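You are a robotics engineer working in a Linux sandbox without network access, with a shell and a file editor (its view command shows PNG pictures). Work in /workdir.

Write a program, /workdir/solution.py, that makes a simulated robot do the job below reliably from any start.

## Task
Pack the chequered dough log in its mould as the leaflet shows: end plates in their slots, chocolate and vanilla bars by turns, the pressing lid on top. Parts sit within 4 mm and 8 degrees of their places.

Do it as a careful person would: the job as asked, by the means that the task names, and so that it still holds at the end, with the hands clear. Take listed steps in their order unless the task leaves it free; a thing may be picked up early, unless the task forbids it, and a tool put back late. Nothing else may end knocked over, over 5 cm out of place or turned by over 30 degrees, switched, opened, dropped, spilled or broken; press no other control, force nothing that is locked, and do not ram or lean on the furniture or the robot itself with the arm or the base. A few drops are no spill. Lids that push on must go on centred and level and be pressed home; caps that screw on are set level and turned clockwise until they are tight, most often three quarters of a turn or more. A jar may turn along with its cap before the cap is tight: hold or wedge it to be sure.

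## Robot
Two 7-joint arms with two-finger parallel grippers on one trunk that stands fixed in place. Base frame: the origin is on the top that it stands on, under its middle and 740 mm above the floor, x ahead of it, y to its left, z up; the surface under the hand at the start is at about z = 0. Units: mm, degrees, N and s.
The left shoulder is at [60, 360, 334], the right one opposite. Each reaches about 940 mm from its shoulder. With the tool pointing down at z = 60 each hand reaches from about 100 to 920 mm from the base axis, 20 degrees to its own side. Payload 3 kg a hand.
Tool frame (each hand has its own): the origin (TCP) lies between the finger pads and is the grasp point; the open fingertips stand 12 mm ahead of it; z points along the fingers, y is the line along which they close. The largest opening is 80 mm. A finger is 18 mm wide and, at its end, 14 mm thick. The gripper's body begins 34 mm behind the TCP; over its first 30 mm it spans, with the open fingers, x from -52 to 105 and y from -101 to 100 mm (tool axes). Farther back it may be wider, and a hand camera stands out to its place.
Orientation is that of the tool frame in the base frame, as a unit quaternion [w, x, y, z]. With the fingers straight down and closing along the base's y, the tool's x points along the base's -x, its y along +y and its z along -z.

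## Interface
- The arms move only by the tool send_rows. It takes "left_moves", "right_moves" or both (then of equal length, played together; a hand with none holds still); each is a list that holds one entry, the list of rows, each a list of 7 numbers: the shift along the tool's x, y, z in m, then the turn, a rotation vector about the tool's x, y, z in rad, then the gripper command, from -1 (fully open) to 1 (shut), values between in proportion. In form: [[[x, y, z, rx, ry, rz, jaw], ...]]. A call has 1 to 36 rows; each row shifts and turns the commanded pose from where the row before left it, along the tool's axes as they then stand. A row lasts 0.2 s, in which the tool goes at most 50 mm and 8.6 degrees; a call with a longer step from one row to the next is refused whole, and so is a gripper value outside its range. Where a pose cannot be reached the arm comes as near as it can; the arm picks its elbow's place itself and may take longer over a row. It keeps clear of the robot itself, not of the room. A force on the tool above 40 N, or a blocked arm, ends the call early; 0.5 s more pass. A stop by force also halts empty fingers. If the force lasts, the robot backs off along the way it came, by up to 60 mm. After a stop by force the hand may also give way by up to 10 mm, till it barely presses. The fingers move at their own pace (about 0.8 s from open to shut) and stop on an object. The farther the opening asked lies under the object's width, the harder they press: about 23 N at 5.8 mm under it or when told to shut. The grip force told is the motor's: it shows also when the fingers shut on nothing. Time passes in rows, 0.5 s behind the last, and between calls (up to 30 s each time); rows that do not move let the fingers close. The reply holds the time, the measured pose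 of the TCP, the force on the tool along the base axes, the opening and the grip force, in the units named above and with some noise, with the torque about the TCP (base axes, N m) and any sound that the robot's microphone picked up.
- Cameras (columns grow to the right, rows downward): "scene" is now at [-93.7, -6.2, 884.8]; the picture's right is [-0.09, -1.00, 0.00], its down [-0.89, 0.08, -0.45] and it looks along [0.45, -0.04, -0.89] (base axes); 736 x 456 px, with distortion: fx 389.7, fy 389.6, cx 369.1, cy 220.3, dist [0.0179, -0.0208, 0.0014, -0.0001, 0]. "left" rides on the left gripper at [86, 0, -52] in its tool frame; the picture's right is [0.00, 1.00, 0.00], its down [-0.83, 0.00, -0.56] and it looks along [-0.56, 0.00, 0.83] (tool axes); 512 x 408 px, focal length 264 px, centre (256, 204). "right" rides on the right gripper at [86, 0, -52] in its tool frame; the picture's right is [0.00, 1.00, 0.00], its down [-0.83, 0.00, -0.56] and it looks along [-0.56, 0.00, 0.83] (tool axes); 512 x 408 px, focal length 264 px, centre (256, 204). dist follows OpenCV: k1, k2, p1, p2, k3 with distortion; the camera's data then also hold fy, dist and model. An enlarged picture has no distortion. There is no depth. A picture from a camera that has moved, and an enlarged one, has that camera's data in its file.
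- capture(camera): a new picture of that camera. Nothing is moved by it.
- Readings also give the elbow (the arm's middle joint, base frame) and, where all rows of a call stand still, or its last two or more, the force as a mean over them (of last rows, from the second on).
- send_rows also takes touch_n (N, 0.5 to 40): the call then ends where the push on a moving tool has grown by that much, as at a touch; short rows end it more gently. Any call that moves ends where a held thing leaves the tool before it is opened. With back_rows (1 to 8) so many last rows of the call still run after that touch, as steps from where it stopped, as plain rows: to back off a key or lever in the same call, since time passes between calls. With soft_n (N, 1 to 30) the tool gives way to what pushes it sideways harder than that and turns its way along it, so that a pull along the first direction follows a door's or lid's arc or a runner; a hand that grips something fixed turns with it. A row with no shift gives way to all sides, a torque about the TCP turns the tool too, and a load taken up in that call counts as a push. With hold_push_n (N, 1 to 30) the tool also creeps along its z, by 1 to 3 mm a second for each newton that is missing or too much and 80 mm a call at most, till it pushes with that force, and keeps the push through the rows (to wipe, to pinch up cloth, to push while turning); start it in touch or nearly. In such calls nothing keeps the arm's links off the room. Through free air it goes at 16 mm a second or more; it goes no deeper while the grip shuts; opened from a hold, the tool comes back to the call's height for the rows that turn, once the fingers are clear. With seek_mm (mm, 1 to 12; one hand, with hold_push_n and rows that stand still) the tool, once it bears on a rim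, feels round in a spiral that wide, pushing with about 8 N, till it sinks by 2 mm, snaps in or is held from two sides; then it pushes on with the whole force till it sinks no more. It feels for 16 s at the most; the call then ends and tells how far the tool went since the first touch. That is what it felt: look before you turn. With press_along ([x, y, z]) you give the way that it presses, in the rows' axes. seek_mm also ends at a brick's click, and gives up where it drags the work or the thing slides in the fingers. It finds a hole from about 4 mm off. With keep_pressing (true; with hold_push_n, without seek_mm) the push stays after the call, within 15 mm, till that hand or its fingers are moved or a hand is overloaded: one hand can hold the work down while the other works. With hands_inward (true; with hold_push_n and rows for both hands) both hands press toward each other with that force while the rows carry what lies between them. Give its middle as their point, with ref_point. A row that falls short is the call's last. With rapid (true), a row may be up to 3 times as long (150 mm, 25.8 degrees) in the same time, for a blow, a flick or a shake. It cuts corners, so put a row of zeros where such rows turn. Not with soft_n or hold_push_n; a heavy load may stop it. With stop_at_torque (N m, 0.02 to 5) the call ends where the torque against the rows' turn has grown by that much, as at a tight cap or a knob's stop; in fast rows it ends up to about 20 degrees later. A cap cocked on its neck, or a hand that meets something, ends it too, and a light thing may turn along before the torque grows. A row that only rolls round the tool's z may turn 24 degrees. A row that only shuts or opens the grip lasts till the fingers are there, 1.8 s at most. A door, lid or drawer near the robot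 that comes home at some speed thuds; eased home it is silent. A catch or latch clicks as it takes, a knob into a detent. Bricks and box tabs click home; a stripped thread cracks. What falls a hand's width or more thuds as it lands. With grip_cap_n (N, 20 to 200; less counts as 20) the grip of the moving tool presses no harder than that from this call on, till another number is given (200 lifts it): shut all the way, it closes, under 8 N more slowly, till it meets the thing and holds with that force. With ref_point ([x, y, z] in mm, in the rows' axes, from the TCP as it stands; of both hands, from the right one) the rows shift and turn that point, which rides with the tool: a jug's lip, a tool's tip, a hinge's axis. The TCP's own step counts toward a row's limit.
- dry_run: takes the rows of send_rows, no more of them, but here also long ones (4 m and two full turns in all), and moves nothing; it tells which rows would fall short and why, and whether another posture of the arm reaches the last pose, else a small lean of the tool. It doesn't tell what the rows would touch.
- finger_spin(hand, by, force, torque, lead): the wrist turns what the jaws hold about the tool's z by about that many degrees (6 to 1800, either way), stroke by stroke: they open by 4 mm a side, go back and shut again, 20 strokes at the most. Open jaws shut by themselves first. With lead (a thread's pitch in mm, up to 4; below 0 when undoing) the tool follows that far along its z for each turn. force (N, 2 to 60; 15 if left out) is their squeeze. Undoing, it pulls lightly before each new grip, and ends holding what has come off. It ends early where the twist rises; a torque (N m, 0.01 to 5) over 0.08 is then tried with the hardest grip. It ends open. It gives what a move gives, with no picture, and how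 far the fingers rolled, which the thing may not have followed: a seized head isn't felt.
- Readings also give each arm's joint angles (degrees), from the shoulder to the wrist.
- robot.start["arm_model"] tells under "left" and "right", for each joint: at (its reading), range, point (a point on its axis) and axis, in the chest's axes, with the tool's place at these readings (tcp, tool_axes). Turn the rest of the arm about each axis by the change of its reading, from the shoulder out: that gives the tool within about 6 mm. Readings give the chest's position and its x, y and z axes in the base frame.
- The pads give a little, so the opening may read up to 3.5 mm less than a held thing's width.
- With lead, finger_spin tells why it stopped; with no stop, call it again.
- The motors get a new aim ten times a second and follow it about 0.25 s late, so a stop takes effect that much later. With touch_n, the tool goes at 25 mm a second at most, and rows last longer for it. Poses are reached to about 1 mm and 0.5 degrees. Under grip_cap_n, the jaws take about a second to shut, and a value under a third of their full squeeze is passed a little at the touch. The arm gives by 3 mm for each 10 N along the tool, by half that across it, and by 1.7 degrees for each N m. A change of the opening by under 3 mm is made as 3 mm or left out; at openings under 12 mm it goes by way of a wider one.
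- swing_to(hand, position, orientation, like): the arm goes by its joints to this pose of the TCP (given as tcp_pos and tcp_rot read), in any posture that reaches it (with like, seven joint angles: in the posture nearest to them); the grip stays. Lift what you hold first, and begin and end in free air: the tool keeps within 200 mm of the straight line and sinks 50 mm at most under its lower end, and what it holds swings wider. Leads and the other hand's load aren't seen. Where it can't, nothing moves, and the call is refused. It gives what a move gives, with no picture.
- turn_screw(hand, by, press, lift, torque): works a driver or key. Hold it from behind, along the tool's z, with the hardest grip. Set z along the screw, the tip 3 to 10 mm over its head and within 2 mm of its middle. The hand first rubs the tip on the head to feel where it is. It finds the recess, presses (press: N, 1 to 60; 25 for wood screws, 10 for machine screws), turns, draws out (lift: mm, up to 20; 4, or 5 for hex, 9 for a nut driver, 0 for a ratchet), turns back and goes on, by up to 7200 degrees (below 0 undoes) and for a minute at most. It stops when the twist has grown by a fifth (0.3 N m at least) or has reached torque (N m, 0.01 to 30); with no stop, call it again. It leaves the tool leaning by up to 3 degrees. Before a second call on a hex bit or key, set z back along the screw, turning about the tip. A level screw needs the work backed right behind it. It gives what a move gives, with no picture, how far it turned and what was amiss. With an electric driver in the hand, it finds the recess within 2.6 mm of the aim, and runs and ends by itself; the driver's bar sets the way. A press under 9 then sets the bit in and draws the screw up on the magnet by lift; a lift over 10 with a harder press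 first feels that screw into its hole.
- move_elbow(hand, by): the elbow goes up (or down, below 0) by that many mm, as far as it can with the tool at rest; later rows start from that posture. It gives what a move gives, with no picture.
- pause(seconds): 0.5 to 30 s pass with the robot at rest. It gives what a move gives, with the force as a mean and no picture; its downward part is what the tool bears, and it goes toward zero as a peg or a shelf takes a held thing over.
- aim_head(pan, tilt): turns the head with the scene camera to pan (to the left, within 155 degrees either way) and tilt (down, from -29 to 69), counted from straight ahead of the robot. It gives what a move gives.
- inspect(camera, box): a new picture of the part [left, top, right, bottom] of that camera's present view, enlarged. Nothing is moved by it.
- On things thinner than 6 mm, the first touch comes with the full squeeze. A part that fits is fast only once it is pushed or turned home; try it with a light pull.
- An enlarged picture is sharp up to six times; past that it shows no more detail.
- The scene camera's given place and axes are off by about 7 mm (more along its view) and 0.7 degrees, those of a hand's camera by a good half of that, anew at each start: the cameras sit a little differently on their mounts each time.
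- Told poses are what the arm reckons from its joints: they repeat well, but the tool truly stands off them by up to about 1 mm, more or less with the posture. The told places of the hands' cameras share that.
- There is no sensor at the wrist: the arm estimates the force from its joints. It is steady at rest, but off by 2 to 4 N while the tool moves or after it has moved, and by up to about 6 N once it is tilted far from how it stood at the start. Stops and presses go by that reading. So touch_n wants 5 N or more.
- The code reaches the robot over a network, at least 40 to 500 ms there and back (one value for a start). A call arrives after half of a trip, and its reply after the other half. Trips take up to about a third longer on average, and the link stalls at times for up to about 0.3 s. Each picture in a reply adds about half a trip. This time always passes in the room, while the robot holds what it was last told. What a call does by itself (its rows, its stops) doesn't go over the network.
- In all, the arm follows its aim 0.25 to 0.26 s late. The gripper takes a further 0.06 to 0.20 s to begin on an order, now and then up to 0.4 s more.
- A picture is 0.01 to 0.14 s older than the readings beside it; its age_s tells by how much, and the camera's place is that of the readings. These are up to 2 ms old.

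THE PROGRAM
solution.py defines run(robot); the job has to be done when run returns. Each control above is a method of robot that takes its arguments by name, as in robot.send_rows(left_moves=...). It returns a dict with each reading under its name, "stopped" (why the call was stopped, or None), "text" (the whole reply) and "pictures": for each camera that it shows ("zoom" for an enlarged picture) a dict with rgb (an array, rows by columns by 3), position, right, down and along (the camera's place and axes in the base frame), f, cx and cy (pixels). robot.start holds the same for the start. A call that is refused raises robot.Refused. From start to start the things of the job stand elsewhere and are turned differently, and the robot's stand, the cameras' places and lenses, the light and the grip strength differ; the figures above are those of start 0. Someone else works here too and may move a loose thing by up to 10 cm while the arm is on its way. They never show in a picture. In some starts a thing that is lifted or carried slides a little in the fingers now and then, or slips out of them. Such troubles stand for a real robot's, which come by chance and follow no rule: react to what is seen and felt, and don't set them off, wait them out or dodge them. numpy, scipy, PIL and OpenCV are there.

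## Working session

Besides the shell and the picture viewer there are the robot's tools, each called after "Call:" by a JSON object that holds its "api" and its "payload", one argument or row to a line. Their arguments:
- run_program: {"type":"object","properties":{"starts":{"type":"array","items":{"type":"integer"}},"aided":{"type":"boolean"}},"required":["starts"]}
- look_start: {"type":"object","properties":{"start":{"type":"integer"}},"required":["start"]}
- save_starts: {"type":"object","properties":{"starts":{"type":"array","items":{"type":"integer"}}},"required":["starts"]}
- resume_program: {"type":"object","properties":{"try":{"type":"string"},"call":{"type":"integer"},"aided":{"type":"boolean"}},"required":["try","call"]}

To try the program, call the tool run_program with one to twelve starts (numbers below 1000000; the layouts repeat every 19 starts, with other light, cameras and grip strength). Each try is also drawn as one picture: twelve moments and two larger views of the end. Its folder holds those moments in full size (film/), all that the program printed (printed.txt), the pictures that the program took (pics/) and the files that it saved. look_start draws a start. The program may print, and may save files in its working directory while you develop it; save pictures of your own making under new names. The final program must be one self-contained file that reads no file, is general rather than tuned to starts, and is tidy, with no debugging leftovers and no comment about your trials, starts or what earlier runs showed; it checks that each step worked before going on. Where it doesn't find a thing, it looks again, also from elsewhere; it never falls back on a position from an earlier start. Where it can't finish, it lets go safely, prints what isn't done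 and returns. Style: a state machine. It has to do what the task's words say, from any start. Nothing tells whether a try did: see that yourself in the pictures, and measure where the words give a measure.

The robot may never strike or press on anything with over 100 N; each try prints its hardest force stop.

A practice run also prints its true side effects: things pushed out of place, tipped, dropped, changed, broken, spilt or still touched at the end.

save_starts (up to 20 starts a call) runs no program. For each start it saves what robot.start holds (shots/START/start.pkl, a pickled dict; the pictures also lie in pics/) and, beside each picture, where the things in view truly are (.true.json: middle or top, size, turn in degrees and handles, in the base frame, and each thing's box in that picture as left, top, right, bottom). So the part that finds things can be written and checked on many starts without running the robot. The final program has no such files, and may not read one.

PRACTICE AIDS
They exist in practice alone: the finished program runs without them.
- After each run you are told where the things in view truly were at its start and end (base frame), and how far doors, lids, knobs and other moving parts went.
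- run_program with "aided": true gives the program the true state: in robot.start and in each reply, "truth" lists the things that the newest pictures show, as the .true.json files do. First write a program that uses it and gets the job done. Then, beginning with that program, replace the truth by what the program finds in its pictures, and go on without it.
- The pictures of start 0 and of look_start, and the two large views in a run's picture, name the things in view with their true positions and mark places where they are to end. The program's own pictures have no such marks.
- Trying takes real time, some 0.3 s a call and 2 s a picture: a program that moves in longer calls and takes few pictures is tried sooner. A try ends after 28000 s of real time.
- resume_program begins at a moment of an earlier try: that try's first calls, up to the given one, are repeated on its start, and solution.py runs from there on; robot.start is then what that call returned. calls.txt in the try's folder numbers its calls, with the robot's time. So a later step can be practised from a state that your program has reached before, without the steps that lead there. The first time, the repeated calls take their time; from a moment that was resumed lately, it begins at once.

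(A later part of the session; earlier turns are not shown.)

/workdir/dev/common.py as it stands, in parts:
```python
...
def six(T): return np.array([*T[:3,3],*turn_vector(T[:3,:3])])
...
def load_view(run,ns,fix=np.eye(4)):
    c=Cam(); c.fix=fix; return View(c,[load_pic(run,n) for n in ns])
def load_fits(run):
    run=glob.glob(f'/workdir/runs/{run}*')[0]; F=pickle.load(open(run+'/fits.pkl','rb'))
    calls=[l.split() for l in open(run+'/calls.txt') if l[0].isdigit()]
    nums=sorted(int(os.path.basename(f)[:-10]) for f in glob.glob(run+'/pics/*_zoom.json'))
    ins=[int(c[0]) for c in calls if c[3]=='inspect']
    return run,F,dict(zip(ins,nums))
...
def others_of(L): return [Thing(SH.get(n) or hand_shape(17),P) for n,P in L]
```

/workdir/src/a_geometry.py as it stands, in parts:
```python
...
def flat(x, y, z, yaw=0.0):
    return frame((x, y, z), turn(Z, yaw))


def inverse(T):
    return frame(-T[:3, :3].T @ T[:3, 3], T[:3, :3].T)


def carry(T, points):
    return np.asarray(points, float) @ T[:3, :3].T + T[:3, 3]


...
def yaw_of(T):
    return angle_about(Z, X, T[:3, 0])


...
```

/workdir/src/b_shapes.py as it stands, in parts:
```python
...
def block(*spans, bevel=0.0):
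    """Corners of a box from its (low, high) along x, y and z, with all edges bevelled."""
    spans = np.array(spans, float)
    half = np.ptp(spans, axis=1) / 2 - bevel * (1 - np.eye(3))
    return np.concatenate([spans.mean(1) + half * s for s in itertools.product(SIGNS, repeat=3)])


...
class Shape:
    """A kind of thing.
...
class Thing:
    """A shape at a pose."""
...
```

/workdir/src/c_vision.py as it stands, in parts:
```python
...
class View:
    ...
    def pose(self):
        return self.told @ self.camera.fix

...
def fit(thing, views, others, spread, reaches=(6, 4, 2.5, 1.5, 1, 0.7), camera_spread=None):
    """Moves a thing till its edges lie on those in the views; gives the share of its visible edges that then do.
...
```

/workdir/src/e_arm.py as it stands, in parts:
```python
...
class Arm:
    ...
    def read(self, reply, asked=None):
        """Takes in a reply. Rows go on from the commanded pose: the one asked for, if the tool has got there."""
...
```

```bash
cd /workdir && cat > dev/l2.py <<'E'
exec(open('/workdir/dev/common.py').read())
def lid(t,sb,H,b,hl=60,hw=18,cre=False):
    h=18; slab,handle=((-60,60),(-27,27),(-h,t-h)),((-hl/2,hl/2),(-hw/2,hw/2),(t+.2-h,H-h))
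    return Shape('lid',[block(*slab,bevel=sb),block(*handle[:2],(t-4-h,H-h),bevel=b).clip((-99,-99,t+.2-h))],[slab,handle],creases=cre)
D=[]
for r,L in(('020_start4',{435:(416,-134,28),438:(416,-134,28),445:(416,-138,138),448:(370,49,124),450:(370,53,124)}),('020_start6',{456:(401,-255,28),459:(401,-255,28),471:(370,-44,124),498:(402,-253,28),505:(403,-254,138),508:(371,-49,124),510:(370,-41,123),535:(402,-252,28),564:(403,-254,28),571:(404,-255,138),574:(370,-49,123)})):
    run,F,M=load_fits(r)
    for n,name,sh,first,last,fix,oth in F:
        if n in L and 'lid' in sh: D.append((load_view(run,[M[n]],fix),flat(*L[n],yaw_of(last)),others_of(oth)))
for p in [(10,1,36,2),(9,1,36,2),(10,1.5,36,2.5),(9,.6,36,2.5),(8,.5,36,2.5),(9,1,36,3),(10,2,36,3),(9,1,36,2.5,59.5),(9,1,35.5,2.2),(8,1,36,2.2)]:
    S=lid(*p); E=[]
    for v,P,O in D:
        t=Thing(S,P); s=fit(t,[v],O,(3,1,3,1,2,1),(1.5,1,1,.7)); e=six(inverse(P)@t.pose); sg=np.sign(carry(inverse(P),v.pose[:3,3])[0]); E.append([s,e[0]*sg,e[2],e[4]*sg])
    print(p,np.mean(E,0),np.std(E,0))
E
python dev/l2.py
```

```text
(10, 1, 36, 2) [ 0.9  -0.68 -0.85 -0.26] [0.04 0.74 0.8  0.43]
(9, 1, 36, 2) [ 0.91 -0.45 -0.18 -0.6 ] [0.02 0.73 0.8  0.73]
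(10, 1.5, 36, 2.5) [ 0.92 -0.39 -0.33 -0.29] [0.03 0.75 0.73 0.42]
(9, 0.6, 36, 2.5) [ 0.92 -0.41 -0.3  -0.29] [0.02 0.69 0.77 0.54]
(8, 0.5, 36, 2.5) [ 0.93 -0.26  0.34 -0.64] [0.02 0.69 0.83 0.93]
(9, 1, 36, 3) [ 0.91 -0.4   0.07 -0.4 ] [0.03 0.77 0.68 0.48]
(10, 2, 36, 3) [ 0.92 -0.1   0.15 -0.36] [0.02 0.79 0.66 0.45]
(9, 1, 36, 2.5, 59.5) [ 0.91 -0.42 -0.01 -0.46] [0.03 0.76 0.72 0.55]
(9, 1, 35.5, 2.2) [ 0.92 -0.4   0.05 -0.35] [0.03 0.77 0.76 0.48]
(8, 1, 36, 2.2) [ 0.92 -0.23  0.61 -0.98] [0.03 0.75 0.88 1.17]
```

```bash
cd /workdir && wc -l src/*.py && cat src/a_geometry.py src/b_shapes.py src/c_vision.py
```

```text
  238 src/a_geometry.py
  140 src/b_shapes.py
  271 src/c_vision.py
   94 src/d_bench.py
  132 src/e_arm.py
  156 src/f_plan.py
  275 src/g_job.py
 1306 total
"""Packs the chequered dough log: two end plates, nine bars by turns, then the pressing lid.

Lengths are in mm, angles in degrees. Poses are 4 x 4 matrices in the base frame.
"""
import collections
import contextlib
import functools
import itertools

import cv2
import numpy as np
from scipy.spatial import ConvexHull
from scipy.spatial.transform import Rotation

X, Y, Z = np.eye(3)
SIGNS = (-1, 1)


# ---------------------------------------------------------------- geometry

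def unit(v):
    v = np.asarray(v, float)
    return v / np.maximum(np.linalg.norm(v, axis=-1, keepdims=True), 1e-12)


def dot(a, b):
    return np.sum(a * b, axis=-1)


def apply(R, v):
    return np.einsum('...ij,...j->...i', R, v)


def turn(axis, degrees):
    """Rotation matrix (or a stack of them) about a unit axis."""
    K, a = np.cross(np.eye(3), axis), np.radians(degrees)[..., None, None]
    return np.eye(3) + np.sin(a) * K + (1 - np.cos(a)) * (K @ K)


def turn_vector(R):
    return Rotation.from_matrix(R).as_rotvec(degrees=True)


def turn_by(vector):
    return Rotation.from_rotvec(vector, degrees=True).as_matrix()


def angle_about(axis, a, b):
    """The turn about an axis that takes direction a to direction b."""
    return np.degrees(np.arctan2(dot(axis, np.cross(a, b)), dot(a, b) - dot(axis, a) * dot(axis, b)))


def frame(p=(0, 0, 0), R=np.eye(3)):
    T = np.eye(4)
    T[:3, :3], T[:3, 3] = R, p
    return T


def flat(x, y, z, yaw=0.0):
    return frame((x, y, z), turn(Z, yaw))


def inverse(T):
    return frame(-T[:3, :3].T @ T[:3, 3], T[:3, :3].T)


def carry(T, points):
    return np.asarray(points, float) @ T[:3, :3].T + T[:3, 3]


def raised(T, by):
    return frame((0, 0, by)) @ T


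def at_height(T, z):
    return raised(T, z - T[2, 3])


def yaw_of(T):
    return angle_about(Z, X, T[:3, 0])


def unrolled(T):
    """The pose without its roll about its own x."""
    return T @ frame(R=turn(X, -np.degrees(np.arctan2(T[2, 1], T[2, 2]))))


def tilt_of(T):
    return np.degrees(np.arccos(min(1.0, abs(T[2, 2]))))


def apart(A, B):
    """Distance and angle between two poses."""
    return np.linalg.norm(A[:3, 3] - B[:3, 3]), np.linalg.norm(turn_vector(A[:3, :3].T @ B[:3, :3]))


def between(A, B, share):
    return frame(A[:3, 3] + share * (B - A)[:3, 3], A[:3, :3] @ turn_by(share * turn_vector(A[:3, :3].T @ B[:3, :3])))


def glide(way, step=25.0, twist=7.5):
    """Poses in even, straight steps through the corners of a way, without its first."""
    poses = []
    for A, B in zip(way, way[1:]):
        n = int(np.ceil(max(*np.divide(apart(A, B), (step, twist)), 1)))
        poses += [between(A, B, share) for share in np.arange(1, n + 1) / n]
    return poses


DOWNWARD = frame(R=np.diag([-1.0, 1, -1]))
HALF_TURN = flat(0, 0, 0, 180)


def nearest_twin(pose, to):
    """Of a pose and the same turned end for end, the one that is turned more like another."""
    return min(pose, pose @ HALF_TURN, key=lambda twin: apart(twin, to)[1])


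class Boxes:
    """A set of boxes, each with a pose and half sizes: the bulk of things, to keep clear of."""

    def __init__(self, poses=(), halves=()):
        self.poses, self.halves = np.reshape(poses, (-1, 4, 4)), np.reshape(halves, (-1, 3))

    @classmethod
    def spanning(cls, *spans):
        """Boxes from their (low, high) along x, y and z."""
        spans = np.array(spans, float)
        return cls([frame(s.mean(1)) for s in spans], np.ptp(spans, axis=2) / 2)

    def __add__(self, other):
        return Boxes(np.concatenate([self.poses, other.poses]), np.concatenate([self.halves, other.halves]))

    def at(self, *poses):
        """A copy of these boxes at each of the poses."""
        return Boxes(np.array(poses)[:, None] @ self.poses, np.tile(self.halves, (len(poses), 1)))

    @property
    def corners(self):
        local = self.halves[:, None] * list(itertools.product(SIGNS, repeat=3))
        return (apply(self.poses[:, None, :3, :3], local) + self.poses[:, None, :3, 3]).reshape(-1, 3)

    def grown(self, by):
        return Boxes(self.poses, self.halves + by)

    def distance(self, points):
        """From each point to the nearest box."""
        local = np.einsum('bji,...bj->...bi', self.poses[:, :3, :3], points[..., None, :] - self.poses[:, :3, 3])
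        return np.linalg.norm(np.maximum(np.abs(local) - self.halves, 0), axis=-1).min(-1, initial=1e3)

    def gap(self, other, far=60.0):
        """The least gap to other boxes by their separating planes, below 0 where they overlap."""
        offset = other.poses[None, :, :3, 3] - self.poses[:, None, :3, 3]
        reach = np.linalg.norm(self.halves, axis=1)[:, None] + np.linalg.norm(other.halves, axis=1)
        i, j = np.nonzero(np.linalg.norm(offset, axis=2) - reach < far)
        A, B = self.poses[i, :3, :3], other.poses[j, :3, :3]
        a, b = A.swapaxes(1, 2), B.swapaxes(1, 2)
        crossed = np.cross(a[:, :, None], b[:, None]).reshape(-1, 9, 3)
        crossed = np.where(np.linalg.norm(crossed, axis=2, keepdims=True) > 1e-3, unit(crossed), a[:, :1])
        n = np.concatenate([a, b, crossed], 1)
        gaps = np.abs(apply(n, offset[i, j])) - apply(np.abs(n @ A), self.halves[i]) - apply(np.abs(n @ B), other.halves[j])
        return gaps.max(1, initial=-1e3).min(initial=far)


def two_turns(w1, w2, a, b, sign):
    """Angles about the square axes w2, then w1, that take vector a to vector b."""
    s, t = dot(w1, b), dot(w2, a)
    with np.errstate(invalid='ignore'):
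        u = sign * np.sqrt(dot(a, a) - s * s - t * t)
    c = s[..., None] * w1 + t[..., None] * w2 + u[..., None] * np.cross(w1, w2)
    return angle_about(w1, c, b), angle_about(w2, a, c)


class Kinematics:
    """Forward and inverse kinematics of one arm, from the robot's own description."""

    def __init__(self, model, chest):
        self.at = np.array(model['at'], float)
        self.low, self.high = np.array(model['range'], float).T
        self.point = np.array(model['point'], float) + chest
        self.axis = unit(model['axis'])
        self.tcp = np.array(model['tcp'], float) + chest
        self.tool = Rotation.from_matrix(np.array(model['tool_axes'], float).T).as_matrix()

    def forward(self, q):
        """Joint points, joint axes, TCP and tool axes for a stack of postures."""
        q = np.atleast_2d(q)
        R, t = np.tile(np.eye(3), (len(q), 1, 1)), np.zeros((len(q), 3))
        points, axes = [], []
        for j in range(7):
            points.append(R @ self.point[j] + t)
            axes.append(R @ self.axis[j])
            R = R @ turn(self.axis[j], q[:, j] - self.at[j])
            t = points[-1] - R @ self.point[j]
        return np.stack(points, 1), np.stack(axes, 1), R @ self.tcp + t, R @ self.tool

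    def poses(self, q):
        return [frame(p, R) for p, R in zip(*self.forward(q)[2:])]

    def postures(self, T, step=5.0):
        """All postures within the joint ranges that reach a pose, for each step of the last joint."""
        w, (S, E, W, F) = self.axis, self.point[[1, 3, 5, 6]]
        R = T[:3, :3] @ self.tool.T
        d7 = np.arange(self.low[6], self.high[6], step) - self.at[6]
        G = R @ turn(w[6], -d7)
        wrist = T[:3, 3] + R @ (F - self.tcp) + G @ (W - F)
        a, b = np.linalg.norm(S - E), np.linalg.norm(W - E)
        cosine = (a * a + b * b - dot(wrist - S, wrist - S)) / (2 * a * b)
        ok = np.abs(cosine) < 1
        d7, G, wrist = d7[ok], G[ok], wrist[ok]
        bend = angle_about(w[3], S - E, W - E)
        d4 = np.sign(bend) * np.degrees(np.arccos(cosine[ok])) - bend
        R4 = turn(w[3], d4)
        shoulder = E - W + apply(R4.swapaxes(1, 2), S - E)
        found = []
        for flip in SIGNS:
            d5, d6 = two_turns(w[4], w[5], apply(G.swapaxes(1, 2), S - wrist), shoulder, flip)
            rest = G @ (R4 @ turn(w[4], np.nan_to_num(d5)) @ turn(w[5], np.nan_to_num(d6))).swapaxes(1, 2)
            for side in SIGNS:
                d1, d2 = two_turns(w[0], w[1], w[2], rest @ w[2], side)
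                first = turn(w[0], np.nan_to_num(d1)) @ turn(w[1], np.nan_to_num(d2))
                d3 = angle_about(w[2], w[1], first.swapaxes(1, 2) @ rest @ w[1])
                found.append(np.stack([d1, d2, d3, d4, d5, d6, d7], 1) + self.at)
        middle = (self.low + self.high) / 2
        q = (np.concatenate(found) - middle + 180) % 360 - 180 + middle
        return q[self.slack(q) > 0]

    def slack(self, q):
        """Degrees to the nearest joint limit."""
        return np.minimum(q - self.low, self.high - q).min(-1)

    def step(self, chain, T):
        """The least joint motion that takes the tool of each chain (as forward gives them) to a near pose."""
        points, axes, tcp, tool = chain
        spin = np.cross(tool.swapaxes(1, 2), T[:3, :3].T).sum(1) / 2
        miss = np.hstack([(T[:3, 3] - tcp) / 300, spin])
        J = np.concatenate([np.cross(axes, tcp[:, None] - points) / 300, axes], 2)
        return np.degrees(J @ np.linalg.solve(J.swapaxes(1, 2) @ J + 1e-4 * np.eye(6), miss[..., None]))[..., 0]


# ---------------------------------------------------------------- the things of the job

def block(*spans, bevel=0.0):
    """Corners of a box from its (low, high) along x, y and z, with all edges bevelled."""
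    spans = np.array(spans, float)
    half = np.ptp(spans, axis=1) / 2 - bevel * (1 - np.eye(3))
    return np.concatenate([spans.mean(1) + half * s for s in itertools.product(SIGNS, repeat=3)])


def faces_of(corners):
    """The planes (outward normal, offset) that bound a convex solid."""
    return np.unique(ConvexHull(corners).equations.round(7) + 0.0, axis=0)


class Edges:
    """Evenly spread points on the edges of convex solids, each with the two faces that meet there."""

    def __init__(self, solids, spacing):
        rows = []
        for corners in solids:
            faces = faces_of(corners)
            on = np.abs(corners @ faces[:, :3].T + faces[:, 3]) < 1e-3
            for i, j in itertools.combinations(range(len(faces)), 2):
                ends, along = corners[on[:, i] & on[:, j]], unit(np.cross(faces[i, :3], faces[j, :3]))
                length = np.ptp(ends @ along) if len(ends) else 0
                n = int(length / spacing + 0.6)
                rows += [(ends[np.argmin(ends @ along)] + along * length * (k + 0.5) / n, along, faces[i, :3], faces[j, :3])
                         for k in range(n)]
        self.point, self.along, self.first, self.second = np.array(rows).swapaxes(0, 1)

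    def facing(self, eye):
        """How far an eye (or each of a stack) stands before the first and the second face."""
        return [eye @ n.T - dot(n, self.point) for n in (self.first, self.second)]


class Shape:
    """A kind of thing.

    solids: its convex pieces; bulk: boxes round them; outline: a plain solid, or several, to search by;
    tint: the mix of log red, green and blue in which it stands out; creases: whether inner edges show well;
    rests: the poses that it lies in on the bench, but for its place and yaw.
    """

    def __init__(self, name, solids, bulk, outline=None, tint=None, creases=False, spacing=3.0, rests=(np.eye(4),)):
        self.name, self.bulk, self.tint, self.creases, self.rests = name, Boxes.spanning(*bulk), tint, creases, rests
        self.faces = [faces_of(s) for s in solids]
        self.edges = Edges(solids, spacing)
        self.outline = Edges(outline or [block(*bulk[0])], 7 * spacing)


class Thing:
    """A shape at a pose."""

    def __init__(self, shape, pose):
        self.shape, self.pose = shape, pose

    @property
    def bulk(self):
        return self.shape.bulk.at(self.pose)

    def hides(self, points, eye, skin):
        """Which of the points this thing, grown by skin, hides from an eye."""
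        local, origin = carry(inverse(self.pose), points), carry(inverse(self.pose), eye)
        hidden = np.zeros(len(points), bool)
        for faces in self.shape.faces:
            start = local @ faces[:, :3].T + faces[:, 3] - skin
            rate = (origin - local) @ faces[:, :3].T
            meet = -start / np.where(np.abs(rate) < 1e-9, 1e-9, rate)
            hidden |= np.where(rate < 0, meet, 0).max(1).clip(0) < np.where(rate < 0, 1, meet).min(1).clip(None, 1)
        return hidden


BAR_LENGTH, BAR_SIDE = 120.0, 18.0
FLOOR, RIM = 20.0, 86.0                      # the mould's floor and the tops of its posts
WALL, SLOT, GAP = 28.0, 64.5, 24.0           # from its middle to the walls, the slots and the posts' inner ends
LANE = 18.7                                  # from its middle to that of a side bar
PLATE_HEIGHT, LID_HEIGHT = 82.0, 36.0
BOARD = 10.0                                 # the thickness of the boards that the parts are laid out on


def bar_shape(name, tint, width=BAR_SIDE):
    span = [(-size / 2, size / 2) for size in (BAR_LENGTH, width, BAR_SIDE)]
    return Shape(name, [block(*span, bevel=1.5)], [span], tint=tint, rests=[flat(0, 0, BOARD + BAR_SIDE / 2)])


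def plate_shape():
    h = PLATE_HEIGHT / 2
    span = (-32.5, 32.5), (-2.5, 2.5), (-h, h)
    solid = np.concatenate([block(*span[:2], (2.5 - h, h - 2.5)), block((-31.3, 31.3), (-1.3, 1.3), span[2])])
    return Shape('end plate', [solid], [span], tint=(-0.5, 0, 0.5), rests=[flat(0, 0, BOARD + h)])


def lid_shape():
    h = LID_HEIGHT / 2
    slab, handle = ((-60, 60), (-27, 27), (-h, 10 - h)), ((-30, 30), (-9, 9), (10.2 - h, h))
    rounded = block(*handle[:2], (8 - h, h), bevel=2.0).clip((-99, -99, 10.2 - h))
    return Shape('pressing lid', [block(*slab, bevel=1.0), rounded], [slab, handle],
                 outline=[block(*slab[:2], (9 - h, 10 - h)), block(*handle)], rests=[flat(0, 0, BOARD + h)])


def mould_shape():
    base = (-90, 90), (-55, 55), (0, FLOOR)
    solids, bulk = [block(*base)], [base]
    for a, b in itertools.product(SIGNS, repeat=2):
        for ends, face in (((GAP, SLOT - 3), WALL), ((SLOT - 3, SLOT + 3), WALL + 5), ((SLOT + 3, 80), WALL)):
            section = (face, FLOOR + 0.2), (face, RIM - 3), (face + 2, RIM), (44, RIM), (44, FLOOR + 0.2)
            solids.append(np.array([(a * x, b * y, z) for x in ends for y, z in section], float))
        bulk.append((sorted((a * GAP, a * 80)), sorted((b * WALL, b * 44)), (FLOOR, RIM)))
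    return Shape('mould', solids, bulk, outline=[block(*span) for span in bulk], creases=True, spacing=4.0)


def leaflet_shape():
    """A leaning sheet, with the middle of its lower edge as origin and its back to y."""
    lean, span = frame(R=turn(X, -27.3)), ((-210, 210), (0, 3), (0, 297))
    sheet = carry(lean, block(*span))
    shape = Shape('leaflet', [sheet], [((-210, 210), (130, 193), (0, 240))], outline=[sheet], creases=True, spacing=6.0)
    shape.bulk += Boxes.spanning(span).at(lean)
    return shape


@functools.cache
def hand_shape(opening):
    """The gripper in its tool frame; of its solids only the fingers show in its camera."""
< truncated lines 373-386 >
...ape(), lid_shape(), mould_shape(), leaflet_shape()
SQUEEZED = {bar: bar_shape(bar.name, bar.tint, 17.25) for bar in (CHOCOLATE, VANILLA)}     # dough gives between the fingers


# ---------------------------------------------------------------- seeing

class Camera:
    """One of the robot's cameras, with the correction that takes its told pose to its true one."""

    def __init__(self, robot, name):
        self.robot, self.name, self.fix, self.corrected = robot, name, np.eye(4), False
        picture = robot.start['pictures'][name]
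        self.size = np.array(picture['rgb'].shape[1::-1])
        self.f, self.centre = picture['f'], np.array([picture['cx'], picture['cy']])

    @staticmethod
    def pose_in(picture):
        axes = np.stack([picture['right'], picture['down'], picture['along']], 1)
        return frame(picture['position'], Rotation.from_matrix(axes).as_matrix())

    def look(self, pose, points, tiles=1):
        """An enlarged view of the points from where the camera stands, pieced from tiles x tiles pictures."""
        local = carry(inverse(pose), points)
        pixels = self.centre + self.f * local[:, :2] / np.maximum(local[:, 2:], 1)
        low, high = np.clip([pixels.min(0), pixels.max(0)], 0, self.size)
        span = self.size * np.clip(((high - low) / self.size).max(), 0.2, 1)
        low = np.clip((low + high - span) / 2, 0, self.size - span)
        tile = span / tiles * (1.04 if tiles > 1 else 1)
        corners = [low + (span - tile) * k / max(tiles - 1, 1) for k in np.ndindex(tiles, tiles)]
        return View(self, [self.robot.inspect(camera=self.name, box=[*map(float, c), *map(float, c + tile)])['pictures']['zoom']
                           for c in corners])


class View:
    """Enlarged pictures from one standpoint, joined into one."""

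    def __init__(self, camera, pictures):
        self.camera, self.told, self.f = camera, Camera.pose_in(pictures[0]), pictures[0]['f']
        scales = [self.f / p['f'] for p in pictures]
        firsts = np.array([[-p['cx'] * s, -p['cy'] * s] for p, s in zip(pictures, scales)])
        lasts = firsts + [np.array(p['rgb'].shape[1::-1]) * s for p, s in zip(pictures, scales)]
        self.centre, self.size = -firsts.min(0), (lasts.max(0) - firsts.min(0)).round().astype(int)
        rgb = np.zeros((*self.size[::-1], 3), np.float32)
        for p, s, first in zip(pictures, scales, firsts):
            place = np.hstack([np.eye(2) * s, (first + self.centre + (s - 1) / 2)[:, None]])
            tile = cv2.warpAffine(np.float32(p['rgb']) + 1, place, tuple(self.size.tolist()), borderValue=(-1e6,) * 3)
            shared = (tile[..., 0] > 0) & (rgb[..., 0] > 0)
            gain = np.median(rgb[shared] / tile[shared], axis=0) if shared.any() else 1
            rgb = np.where(tile > 0, tile * gain, rgb)
        self.rgb = cv2.GaussianBlur(rgb, (0, 0), 0.7) + 8

    @property
    def pose(self):
        return self.told @ self.camera.fix

    def pixels(self, local):
        """Where points given in the camera's frame lie in the picture, and whether they are in it."""
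        at = self.centre - 0.5 + self.f * local[..., :2] / np.maximum(local[..., 2:], 1)
        return at, ((at > 2) & (at < self.size - 3)).all(-1) & (local[..., 2] > 1)

    def shows(self, points):
        return self.pixels(carry(inverse(self.pose), points))[1]

    def likeness(self, shape, poses, margin):
        """For each pose, how well the picture stands out inside the shape's outline: 1 at best."""
        poses = (inverse(self.pose) @ poses).astype(np.float32)
        image = cv2.GaussianBlur(np.log(self.rgb), (0, 0), margin / 2.5 * self.f / np.median(poses[:, 2, 3].clip(100)))
        image = image if shape.tint is None else (image @ np.float32(shape.tint))[..., None]
        ground = np.percentile(image[::8, ::8][self.rgb[::8, ::8, 1] > 9], 35)
        e, scores = shape.outline, []
        for part in np.array_split(poses, len(poses) // 2000 + 1):
            R, t = part[:, :3, :3].swapaxes(1, 2), part[:, :3, 3]
            a, b = e.facing(-apply(R, t))
            rim = a * b < 0
            out = unit(e.first * np.abs(b)[..., None] + e.second * np.abs(a)[..., None])
            at, seen = self.pixels(np.stack([e.point - margin * out, e.point + margin * out]) @ R + t[:, None])
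            at, seen = np.rint(at * seen[..., None]).astype(int), seen.all(0) & rim
            inner, outer = image[at[..., 1], at[..., 0]]
            step = np.linalg.norm(inner - outer, axis=-1) / 2 if shape.tint is None else (inner - np.maximum(outer, ground))[..., 0]
            scores.append(np.sum(np.tanh(step / 0.25) * seen, 1) / np.maximum(seen.sum(1), 0.8 * rim.sum(1) + 1e-6))
        return np.concatenate(scores)

    def match(self, thing, others, reach):
        """Seeks the thing's visible edges within reach of where its pose puts them.

        Gives the edge points, the direction across each, how far off the edge shows, its contrast and a pixel's size there.
        """
        e, T, eye = thing.shape.edges, thing.pose, self.pose[:3, 3]
        a, b = e.facing(carry(inverse(T), eye))
        rim = a * b < 0
        use = rim | ((a > 0) & (b > 0) & (dot(e.first, e.second) < 0.85) & thing.shape.creases)
        points, along, outward = carry(T, e.point[use]), e.along[use] @ T[:3, :3].T, (e.first + e.second)[use] @ T[:3, :3].T
        across = np.cross(along, unit(points - eye))
        ok = self.shows(points) & (np.linalg.norm(across, axis=1) > 0.25)
        across = unit(across * np.sign(dot(across, outward) + 1e-9)[:, None])
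        ok[ok] = ~thing.hides(points[ok] + 0.1 * unit(outward[ok]), eye, 0.0)
        ok[ok] = ~self.inside(thing, points[ok])
        for other in others:
            ok[ok] = ~other.hides(points[ok], eye, -0.3)
        points, along, across = points[ok], along[ok], across[ok]
        grain = carry(inverse(self.pose), points)[:, 2] / self.f
        if not len(points):
            return points, across, grain, grain, grain
        reach = reach + 1.5 * grain[:, None]
        offsets = reach * np.linspace(-1, 1, 25)
        width = np.maximum(reach / 12, 0.8 * grain[:, None])
        spots = (points[:, None, None, None] + across[:, None, None, None] * (offsets[..., None] + width[..., None] * SIGNS)[..., None, None]
                 + along[:, None, None, None] * np.linspace(-1.2, 1.2, 4)[:, None])
        at = self.pixels(carry(inverse(self.pose), spots))[0].astype(np.float32)
        colour = cv2.remap(self.rgb, at.reshape(len(points), -1, 2), None, cv2.INTER_LINEAR, borderMode=cv2.BORDER_REPLICATE)
        colour = colour.reshape(*at.shape[:-1], 3).mean(3)
        step = (colour[:, :, 0] - colour[:, :, 1]) / colour.mean((1, 2))[:, None]
        strength = np.linalg.norm(step, axis=2)
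        if thing.shape.tint is not None:
            strength = np.maximum(0.25 * strength + step @ thing.shape.tint, 0)
        peak = (strength[:, 1:-1] >= strength[:, :-2]) & (strength[:, 1:-1] > strength[:, 2:])
        k = np.argmax(peak * strength[:, 1:-1] * np.exp(-1.5 * np.linspace(-1, 1, 25)[1:-1] ** 2), 1) + 1
        i = np.arange(len(points))
        before, best, after = strength[i, k - 1], strength[i, k], strength[i, k + 1]
        found = offsets[i, k] + reach[:, 0] / 24 * np.clip((before - after) / np.minimum(before - 2 * best + after, -1e-9), -1, 1)
        return points, across, found, best * peak.any(1), grain

    @staticmethod
    def inside(thing, points):
        """Which points lie where two of the thing's own solids join."""
        local = carry(inverse(thing.pose), points)
        return sum(((local @ f[:, :3].T + f[:, 3]).max(1) < 0.05).astype(int) for f in thing.shape.faces) > 1


FAINT = 0.03     # the least contrast that counts as an edge


def fit(thing, views, others, spread, reaches=(6, 4, 2.5, 1.5, 1, 0.7), camera_spread=None):
    """Moves a thing till its edges lie on those in the views; gives the share of its visible edges that then do.

    spread tells how far it may be from its first pose, along and about its own axes;
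    with camera_spread the camera's correction is found as well.
    """
    first, camera = thing.pose, views[0].camera
    stiffness = np.concatenate([spread, np.full(6, 1e-4) if camera_spread is None else camera_spread]) ** -2.0
    for reach in reaches:
        rows, found, grain = [], [], []
        for view in views:
            points, across, offset, contrast, size = view.match(thing, others, reach)
            keep = contrast > FAINT
            terms = []
            for T, sign in ((thing.pose, 1), (view.pose, -1)):
                n = across[keep] @ T[:3, :3]
                terms += [sign * n, sign * np.radians(np.cross(carry(inverse(T), points[keep]), n))]
            rows.append(np.hstack(terms))
            found.append(offset[keep])
            grain.append(size[keep])
        J, found, grain = np.vstack(rows), np.concatenate(found), np.concatenate(grain)
        moved = inverse(first) @ thing.pose, np.eye(4) if camera_spread is None else camera.fix
        so_far = np.concatenate([(*T[:3, 3], *turn_vector(T[:3, :3])) for T in moved])
        change = np.zeros(12)
        for round_ in range(8):
            tolerance = np.maximum(0.12 + 0.4 * grain, reach / (2 + round_))
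            weight = 1 / (1 + ((found - J @ change) / tolerance) ** 2) / (2 * tolerance) ** 2
            change = np.linalg.solve(J.T @ (J * weight[:, None]) + np.diag(stiffness), J.T @ (weight * found) - stiffness * so_far)
        thing.pose = thing.pose @ frame(change[:3], turn_by(change[3:6]))
        if camera_spread is not None:
            camera.fix = camera.fix @ frame(change[6:9], turn_by(change[9:]))
    return support(thing, views, others)


def support(thing, views, others):
    """The share of the thing's visible edges that the views bear out."""
    good = count = 0
    for view in views:
        _, _, offset, contrast, grain = view.match(thing, others, 1.0)
        good += np.sum((contrast > FAINT) & (np.abs(offset) < 0.3 + 0.6 * grain))
        count += len(offset)
    return good / max(count, 25)


SURE = 0.6     # the support from which a thing counts as seen


def best_fit(thing, views, others, spread, starts):
    """Fits a thing from one first pose after another, to the nearest edges and to the strongest, and keeps the best."""
    share, best = -1.0, thing.pose
    for start in starts:
        for reaches in ((1.0, 1.0, 0.7), (3.5, 2.5, 1.5, 1.0, 0.7)):
            thing.pose = start
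            again = fit(thing, views, others, spread, reaches)
            if again > share + 0.02:
                share, best = again, thing.pose
        if share > 0.9:
            break
    thing.pose = best
    return share


def settle(thing, views, others):
    """Fits a thing that is known to a centimetre or so; gives its support."""
    first, view = unrolled(thing.pose), views[0]
    if thing.shape in (MOULD, LEAFLET):
        thing.pose = flat(*first[:2, 3], 0, yaw_of(first))
        spread = (10, 10, 0.7 if view.camera.corrected else 15, 0.01, 0.01, 4)
        return fit(thing, views, others, spread, reaches=(14, 10, 7, 5, 3, 2, 1.2, 0.8))
    ray = first[:3, 3] - view.pose[:3, 3]
    depth, roll = (5, 3) if np.linalg.norm(ray) < 200 else (1.5, 0.5) if np.linalg.norm(ray) < 500 else (0.3, 0.5)
    upright = thing.shape is PLATE and tilt_of(first) < 10

    def starts():
        yield first
        nearby = np.array([flat(x, y, 0, yaw) for x in range(-8, 9, 4) for y in np.arange(-9, 10, 1.5) for yaw in range(-8, 9, 2)])
        for rise, pitch in ((0, 0), (-BOARD, 0), (0, 10), (0, -10), (BOARD, 0))[:1 if upright else 5]:
            poses = frame(ray * rise / ray[2]) @ first @ frame(R=turn(Y, pitch)) @ nearby
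            yield poses[view.likeness(thing.shape, poses, 3).argmax()]

    return best_fit(thing, views, others, (5, 5, 0.2, 0.5, 0.2, 4) if upright else (5, 5, depth, roll, depth, 4), starts())


def settle_held(part, view, hand):
    """Fits a part that is held, and may have slid or swung between the fingers; gives its support."""
    held = Thing(SQUEEZED.get(part.shape, part.shape), part.pose)

    def starts():
        yield part.pose
        pivot = frame(carry(inverse(part.pose), hand.pose[:3, 3]))
        poses = part.pose @ pivot @ np.array([frame(R=turn(Y, pitch)) @ frame((x, 0, z)) for pitch in range(-60, 61, 3)
                                              for x in range(-30, 31, 2) for z in range(-8, 3, 2)]) @ inverse(pivot)
        yield poses[view.likeness(held.shape, poses, 2).argmax()]

    share = best_fit(held, [view], [hand], (3, 0.5, 1, 0.7, 1.5, 0.7), starts())
    part.pose = held.pose
    return share


def correct_camera(mould, views, spread):
    """Finds the correction of the views' camera on the mould; gives the mould's support."""
    share = fit(mould, views, [], spread, (14, 10, 7, 5, 3.5, 2.5, 1.5, 1, 0.7, 0.7), camera_spread=(5, 5, 5, 0.5, 0.5, 0.5))
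    views[0].camera.corrected = share > SURE
    return share


def seek(shape, view, area, others, most=1):
    """Up to so many things of a shape that the view shows in an area (low and high x and y), beside the others."""
    step, yaws = {MOULD: (10, range(0, 180, 10)), LEAFLET: (14, range(-120, -59, 4)),
                  PLATE: (10, range(0, 180, 12)), LID: (9, range(0, 180, 10))}.get(shape, (7, range(0, 180, 8)))
    spots = np.array([(x, y, 0) for x in np.arange(*area[:, 0], step) for y in np.arange(*area[:, 1], step)], float)
    spots = spots[view.shows(spots + shape.rests[0][:3, 3])]
    if most < 1 or not len(spots):
        return []
    poses = np.tile([flat(0, 0, 0, yaw) @ rest for yaw in yaws for rest in shape.rests], (len(spots), 1, 1, 1))
    poses[..., :3, 3] += spots[:, None]
    poses = poses.reshape(-1, 4, 4)
    scores, found = view.likeness(shape, poses, 0.7 * step), []
    poses, scores = poses[scores > 0.45], scores[scores > 0.45]
    for _ in range(most + 14):
        if len(found) == most or not len(poses):
            break
        thing = Thing(shape, poses[scores.argmax()])
        far = thing.bulk.distance(poses[:, :3, 3]) > step
        poses, scores = poses[far], scores[far]
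        if stands_free(thing, view, others + found, 12) and is_seen(thing, view, others + found):
            found.append(thing)
    return found


def stands_free(thing, view, others, play):
    """Whether a thing would be in plain view, and not inside another."""
    shown, whole = (len(view.match(thing, cover, 1.0)[0]) for cover in (others, []))
    return shown > 0.65 * whole and thing.bulk.gap(bulk_of(others)) > -play


def is_seen(thing, view, others):
    """Fits a thing to a view, and tells whether both its edges and its colour show there."""
    share = settle(thing, [view], others)
    colour = view.likeness(thing.shape, thing.pose[None], 4)[0]
    return min(share, colour) > 0.56 and share + colour > 1.35 and stands_free(thing, view, others, 4)
```

```bash
cd /workdir && sed -n 118,140p src/b_shapes.py; cat src/d_bench.py src/e_arm.py
```

```text
    shape = Shape('leaflet', [sheet], [((-210, 210), (130, 193), (0, 240))], outline=[sheet], creases=True, spacing=6.0)
    shape.bulk += Boxes.spanning(span).at(lean)
    return shape


@functools.cache
def hand_shape(opening):
    """The gripper in its tool frame; of its solids only the fingers show in its camera."""
    fingers = [((-10.5, 10.5), sorted((s * opening / 2, s * (opening / 2 + thickness))), along)
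               for s in SIGNS for thickness, along in ((14, (-5, 12)), (26, (-34, -5)))]
    body = [((-20, 20), (-103, 103), (-50, -34)), ((-25, 25), (-104, 104), (-105, -50)), ((-32, 32), (-70, 70), (-105, -50)),
            ((-52, -30), (-16, 16), (-80, -44)), ((-45, 45), (-45, 45), (-200, -105))]
    camera = [((30, 85), (-24, 24), (-95, -59)), ((85, 105), (-24, 24), (-95, -47))]
    return Shape('hand', [block(*span) for span in fingers], fingers + body + camera)


def bulk_of(things):
    return sum((thing.bulk for thing in things), Boxes())


CHOCOLATE, VANILLA = bar_shape('chocolate bar', (1.2, -1.5, 0)), bar_shape('vanilla bar', (-0.6, 1.8, -0.7))
PLATE, LID, MOULD, LEAFLET = plate_shape(), lid_shape(), mould_shape(), leaflet_shape()
SQUEEZED = {bar: bar_shape(bar.name, bar.tint, 17.25) for bar in (CHOCOLATE, VANILLA)}     # dough gives between the fingers


# ---------------------------------------------------------------- the bench

class Setback(Exception):
    """A step didn't work out."""


class Place:
    """Where a part belongs and, once it is packed, where it was seen to sit; both in the mould's frame."""

    def __init__(self, name, shape, pose):
        self.name, self.shape, self.pose, self.sits = name, shape, pose, None


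def leaflet_order():
    """The places in the leaflet's order: end plates, three layers of three bars by turns, the lid."""
    plates = [Place(f'end plate {k + 1}', PLATE, flat(side * SLOT, 0, FLOOR + PLATE_HEIGHT / 2, 90)) for k, side in enumerate(SIGNS)]
    bars = [Place(f'bar {k % 3 + 1} of layer {k // 3 + 1}', (CHOCOLATE, VANILLA)[k % 2],
                  flat(0, (k % 3 - 1) * LANE, FLOOR + (k // 3 + 0.5) * BAR_SIDE)) for k in range(9)]
    return plates + bars + [Place('pressing lid', LID, flat(0, 0, FLOOR + 3 * BAR_SIDE + LID_HEIGHT / 2))]


def around(point, reach):
    """The area within reach of a point, as low and high x and y."""
    return np.asarray(point)[:2] + np.outer(SIGNS, np.broadcast_to(reach, 2))


class Bench:
    """What is known to stand on the table."""

    AREA = np.array([[120, -680], [650, 680]])
    TABLE = Boxes.spanning(((-2000, 2000), (-2000, 2000), (-100, 0)))
    BEYOND = Boxes.spanning(*[((-300, 400), sorted((side * near, side * 1200)), (0, top))     # other people's things, from the mould
                              for side in SIGNS for near, top in ((540, 70), (650, 280))])

    def __init__(self):
        self.mould, self.leaflets, self.loose, self.stands = None, [], [], Boxes()
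        self.places = leaflet_order()

    def open_places(self):
        return [place for place in self.places if place.sits is None]

    def things(self, but=None):
        packed = [Thing(place.shape, self.mould.pose @ place.sits) for place in self.places if place.sits is not None]
        return [thing for thing in [self.mould, *self.leaflets, *self.loose, *packed] if thing not in (but, None)]

    def bulk(self, but=None):
        return bulk_of([thing for thing in self.things(but) if thing not in self.leaflets]) + self.stands + self.tall()

    def tall(self):
        """What the arms' links could meet."""
        beyond = self.BEYOND.at(frame(self.mould.pose[:3, 3])) if self.mould else Boxes()
        return bulk_of(self.leaflets) + self.TABLE + beyond

    def lacks(self):
        return len(self.loose) < len(self.open_places())

    def in_mould(self, part):
        return part.bulk.gap(Boxes.spanning(((-SLOT, SLOT), (-WALL, WALL), (FLOOR, 200))).at(self.mould.pose)) < 0

    def take(self, part):
        """Notes that a part is picked up; an end plate leaves its stand behind."""
        self.loose.remove(part)
        if part.shape is PLATE and tilt_of(part.pose) < 10 and not self.in_mould(part):
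            self.stands += Boxes.spanning(((-40, 40), (-10, 10), (-PLATE_HEIGHT / 2, 14 - PLATE_HEIGHT / 2))).at(part.pose)

    def parts(self, shape):
        return [part for part in self.loose if part.shape is shape]

    def missing(self, shape):
        return sum(place.shape is shape for place in self.open_places()) - len(self.parts(shape))

    def take_stock(self, view, cover=(), area=AREA):
        """Brings the loose parts that a view shows up to date, and seeks the missing ones in it."""
        for part in list(self.loose):
            others = self.things(part) + list(cover)
            if view.shows(part.bulk.corners).all() and stands_free(part, view, others, 100):
                if support(part, [view], others) < SURE and not is_seen(part, view, others):
                    self.loose.remove(part)
        for shape in (PLATE, VANILLA, CHOCOLATE, LID):
            self.loose += seek(shape, view, area, self.things() + list(cover), self.missing(shape))

    def aim(self, place):
        """The pose to give a part at its place: a bar shares what its neighbour has left of the layer's width."""
        pose, k = place.pose.copy(), self.places.index(place)
        if place.shape in (CHOCOLATE, VANILLA) and pose[1, 3] > -1:
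            edge = Thing(place.shape, self.places[k - 1].sits).bulk.corners[:, 1].max()
            pose[1, 3] = edge + BAR_SIDE / 2 + 0.3 if pose[1, 3] < 1 else min((edge + WALL) / 2, WALL - BAR_SIDE / 2)
        return self.mould.pose @ pose

    def misfit(self, place, part):
        """The distance and angle by which a part is off a place."""
        return apart(nearest_twin(self.mould.pose @ place.pose, part.pose), part.pose)


# ---------------------------------------------------------------- the arms

class Arm:
    """One arm with its gripper and camera."""

    PARK = np.array([0.0, -45, 0, 115, 0, 110, 0])
    CAMERA_PLACE = 86.4, 0, -52.2
    HAND_ENDS = np.array([[0, 104, -40], [0, -104, -40], [0, 104, -95], [0, -104, -95], [105, 0, -60], [0, 0, 0]], float)
    RADII = np.array([60.0] * 4 + [10.0] * 6)     # of the two wrist joints, the forearm, the elbow and the hand's ends

    def __init__(self, robot, name):
        self.robot, self.name, self.opening = robot, name, 80.0
        self.joints = Kinematics(robot.start['arm_model'][name], np.array(robot.start['chest position']))
        self.shoulder = self.joints.point[1]
        parked = Boxes.spanning(((-65, 65), (-130, 130), (-65, 65)), ((-250, 300), (-110, 110), (230, 700)))
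        self.other_arm = parked.at(frame(self.shoulder * (1, -1, 1)))
        self.camera, self.bias = Camera(robot, name), np.zeros(3)
        self.read(robot.start)
        self.mount = frame(self.CAMERA_PLACE, (inverse(self.pose) @ Camera.pose_in(robot.start['pictures'][name]))[:3, :3])

    def read(self, reply, asked=None):
        """Takes in a reply. Rows go on from the commanded pose: the one asked for, if the tool has got there."""
        w, x, y, z = reply[f'{self.name}_tcp_rot']
        self.pose = frame(reply[f'{self.name}_tcp_pos'] + self.bias, Rotation.from_quat([x, y, z, w]).as_matrix())
        self.q, self.width = np.array(reply[f'{self.name}_joint angles']), reply[f'{self.name}_grip_width']
        reached = asked is not None and not reply['stopped'] and max(apart(asked, self.pose)) < 2
        self.commanded = between(asked, self.pose, 0.3) if reached else self.pose
        return reply['stopped']

    @property
    def hand(self):
        return Thing(hand_shape(round(self.width)), self.pose)

    def look(self, points, tiles=1):
        """A view from the hand; from then on the tool's place is reckoned as that view's camera tells it."""
        view = self.camera.look(self.pose @ self.mount, points, tiles)
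        shift = (view.told @ inverse(self.mount) - self.pose)[:3, 3]
        self.bias, self.pose, self.commanded = self.bias + shift, frame(shift) @ self.pose, frame(shift) @ self.commanded
        return view

    def rows(self, poses):
        steps = [inverse(A) @ B for A, B in zip([self.commanded] + poses, poses)]
        return [[*(S[:3, 3] / 1000).tolist(), *np.radians(turn_vector(S[:3, :3])).tolist(), 1 - self.opening / 40] for S in steps]

    def try_move(self, *way, step=25.0, **options):
        """Moves the tool straight from pose to pose; gives why it was stopped, if it was."""
        poses, stopped = glide([self.commanded, *way], step), None
        while poses and not stopped:
            part, poses = poses[:36], poses[36:]
            stopped = self.read(self.robot.send_rows(**{f'{self.name}_moves': [self.rows(part)]}, **options), part[-1])
        return stopped

    def move(self, *way, step=25.0):
        stopped = self.try_move(*way, step=step)
        if stopped or max(apart(self.pose, way[-1])) > 4:
            raise Setback(stopped or f'the {self.name} arm fell short')

    def ease(self, pose):
        """Moves the tool gently to a pose; a touch just before it counts as being there."""
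        stopped = self.try_move(pose, touch_n=7)
        if max(apart(self.pose, pose)) > 2.5 or (stopped and 'force' not in stopped):
            raise Setback(stopped or f'the {self.name} arm fell short')

    def can_follow(self, way):
        """Whether the robot finds that the tool can go along a way from where it is."""
        rows = self.rows(glide([self.commanded, *way], 150, 45))
        verdict = self.robot.dry_run(**{f'{self.name}_moves': [rows[:36]]})
        return not verdict.get(f'{self.name} hand would fall short')

    def set_jaws(self, opening):
        self.opening = opening
        return self.try_move(self.commanded)

    def ready_jaws(self, opening):
        """Opens the empty jaws from fully shut: they move in whole mm from there, so that a soft grip comes out exact."""
        self.set_jaws(0.0)
        self.set_jaws(opening)

    def room(self, chain, tall):
        """For each chain, how many mm the arm keeps from the robot's own body and from tall things."""
        points, _, tcp, tool = chain
        limbs = np.stack([points[:, 6], points[:, 5], (points[:, 5] + points[:, 3]) / 2, points[:, 3]], 1)
        balls = np.concatenate([limbs, tcp[:, None] + apply(tool[:, None], self.HAND_ENDS)], 1)
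        room = self.other_arm.distance(balls)
        room[:, :4] = np.minimum(room[:, :4], tall.distance(limbs))
        for top, radius in ((self.shoulder, 85), (self.shoulder * (1, -1, 1), 80), ((0, 0, 900), 35)):
            room = np.minimum(room, np.linalg.norm(np.maximum(balls - top, (-1e4, -1e4, 0)), axis=-1) - radius)
        return (room - self.RADII).min(1)

    def follow(self, q, way, tall):
        """Takes postures along a way of the tool; gives the margin that each keeps, in degrees, and its last posture."""
        q, margin = q.copy(), np.full(len(q), 30.0)
        for pose in glide(way + way[-1:], 35, 11):
            live = margin > 0
            if not live.any():
                break
            chain = self.joints.forward(q[live])
            step = self.joints.step(chain, pose)
            q[live] += step
            margin[live] = np.min([margin[live], self.joints.slack(q[live]), self.room(chain, tall) / 2, 35 - np.abs(step).max(1)], 0)
        return margin, q

    def swing(self, goal, obstacles):
        """Takes the empty hand to a posture through free air, if need be by way of folded postures."""
        def path(route, step):
            legs = zip([self.q] + route, route)
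            return [q for a, b in legs for q in np.linspace(a, b, int(np.ceil(np.abs(b - a).max() / step)) + 1)[1:]]

        def toll(route):
            q = np.array(path(route, 4))
            gap = min(hand_shape(80).bulk.at(*self.joints.poses(q)).gap(obstacles), self.room(self.joints.forward(q), obstacles).min() + 30)
            return len(q) + 20 * max(0, 50 - gap)

        for attempt in range(3):
            if np.abs(goal - self.q).max() < 3:
                return
            here, there = (np.array([q[0], *self.PARK[1:6], q[6]]) for q in (self.q, goal))
            route = sorted([[goal], [here, goal], [there, goal], [here, there, goal]], key=toll)[attempt]
            with contextlib.suppress(self.robot.Refused):
                for q in path(route, 50 / (1 + attempt)):
                    self.swing_to(q)
                return
        raise Setback(f'the {self.name} arm finds no way')

    def swing_to(self, q):
        pose = self.joints.poses(q)[0]
        x, y, z, w = Rotation.from_matrix(pose[:3, :3]).as_quat().tolist()
        stopped = self.read(self.robot.swing_to(hand=self.name, position=pose[:3, 3].tolist(), orientation=[w, x, y, z], like=q.tolist()))
        if stopped:
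            raise Setback(stopped)
```

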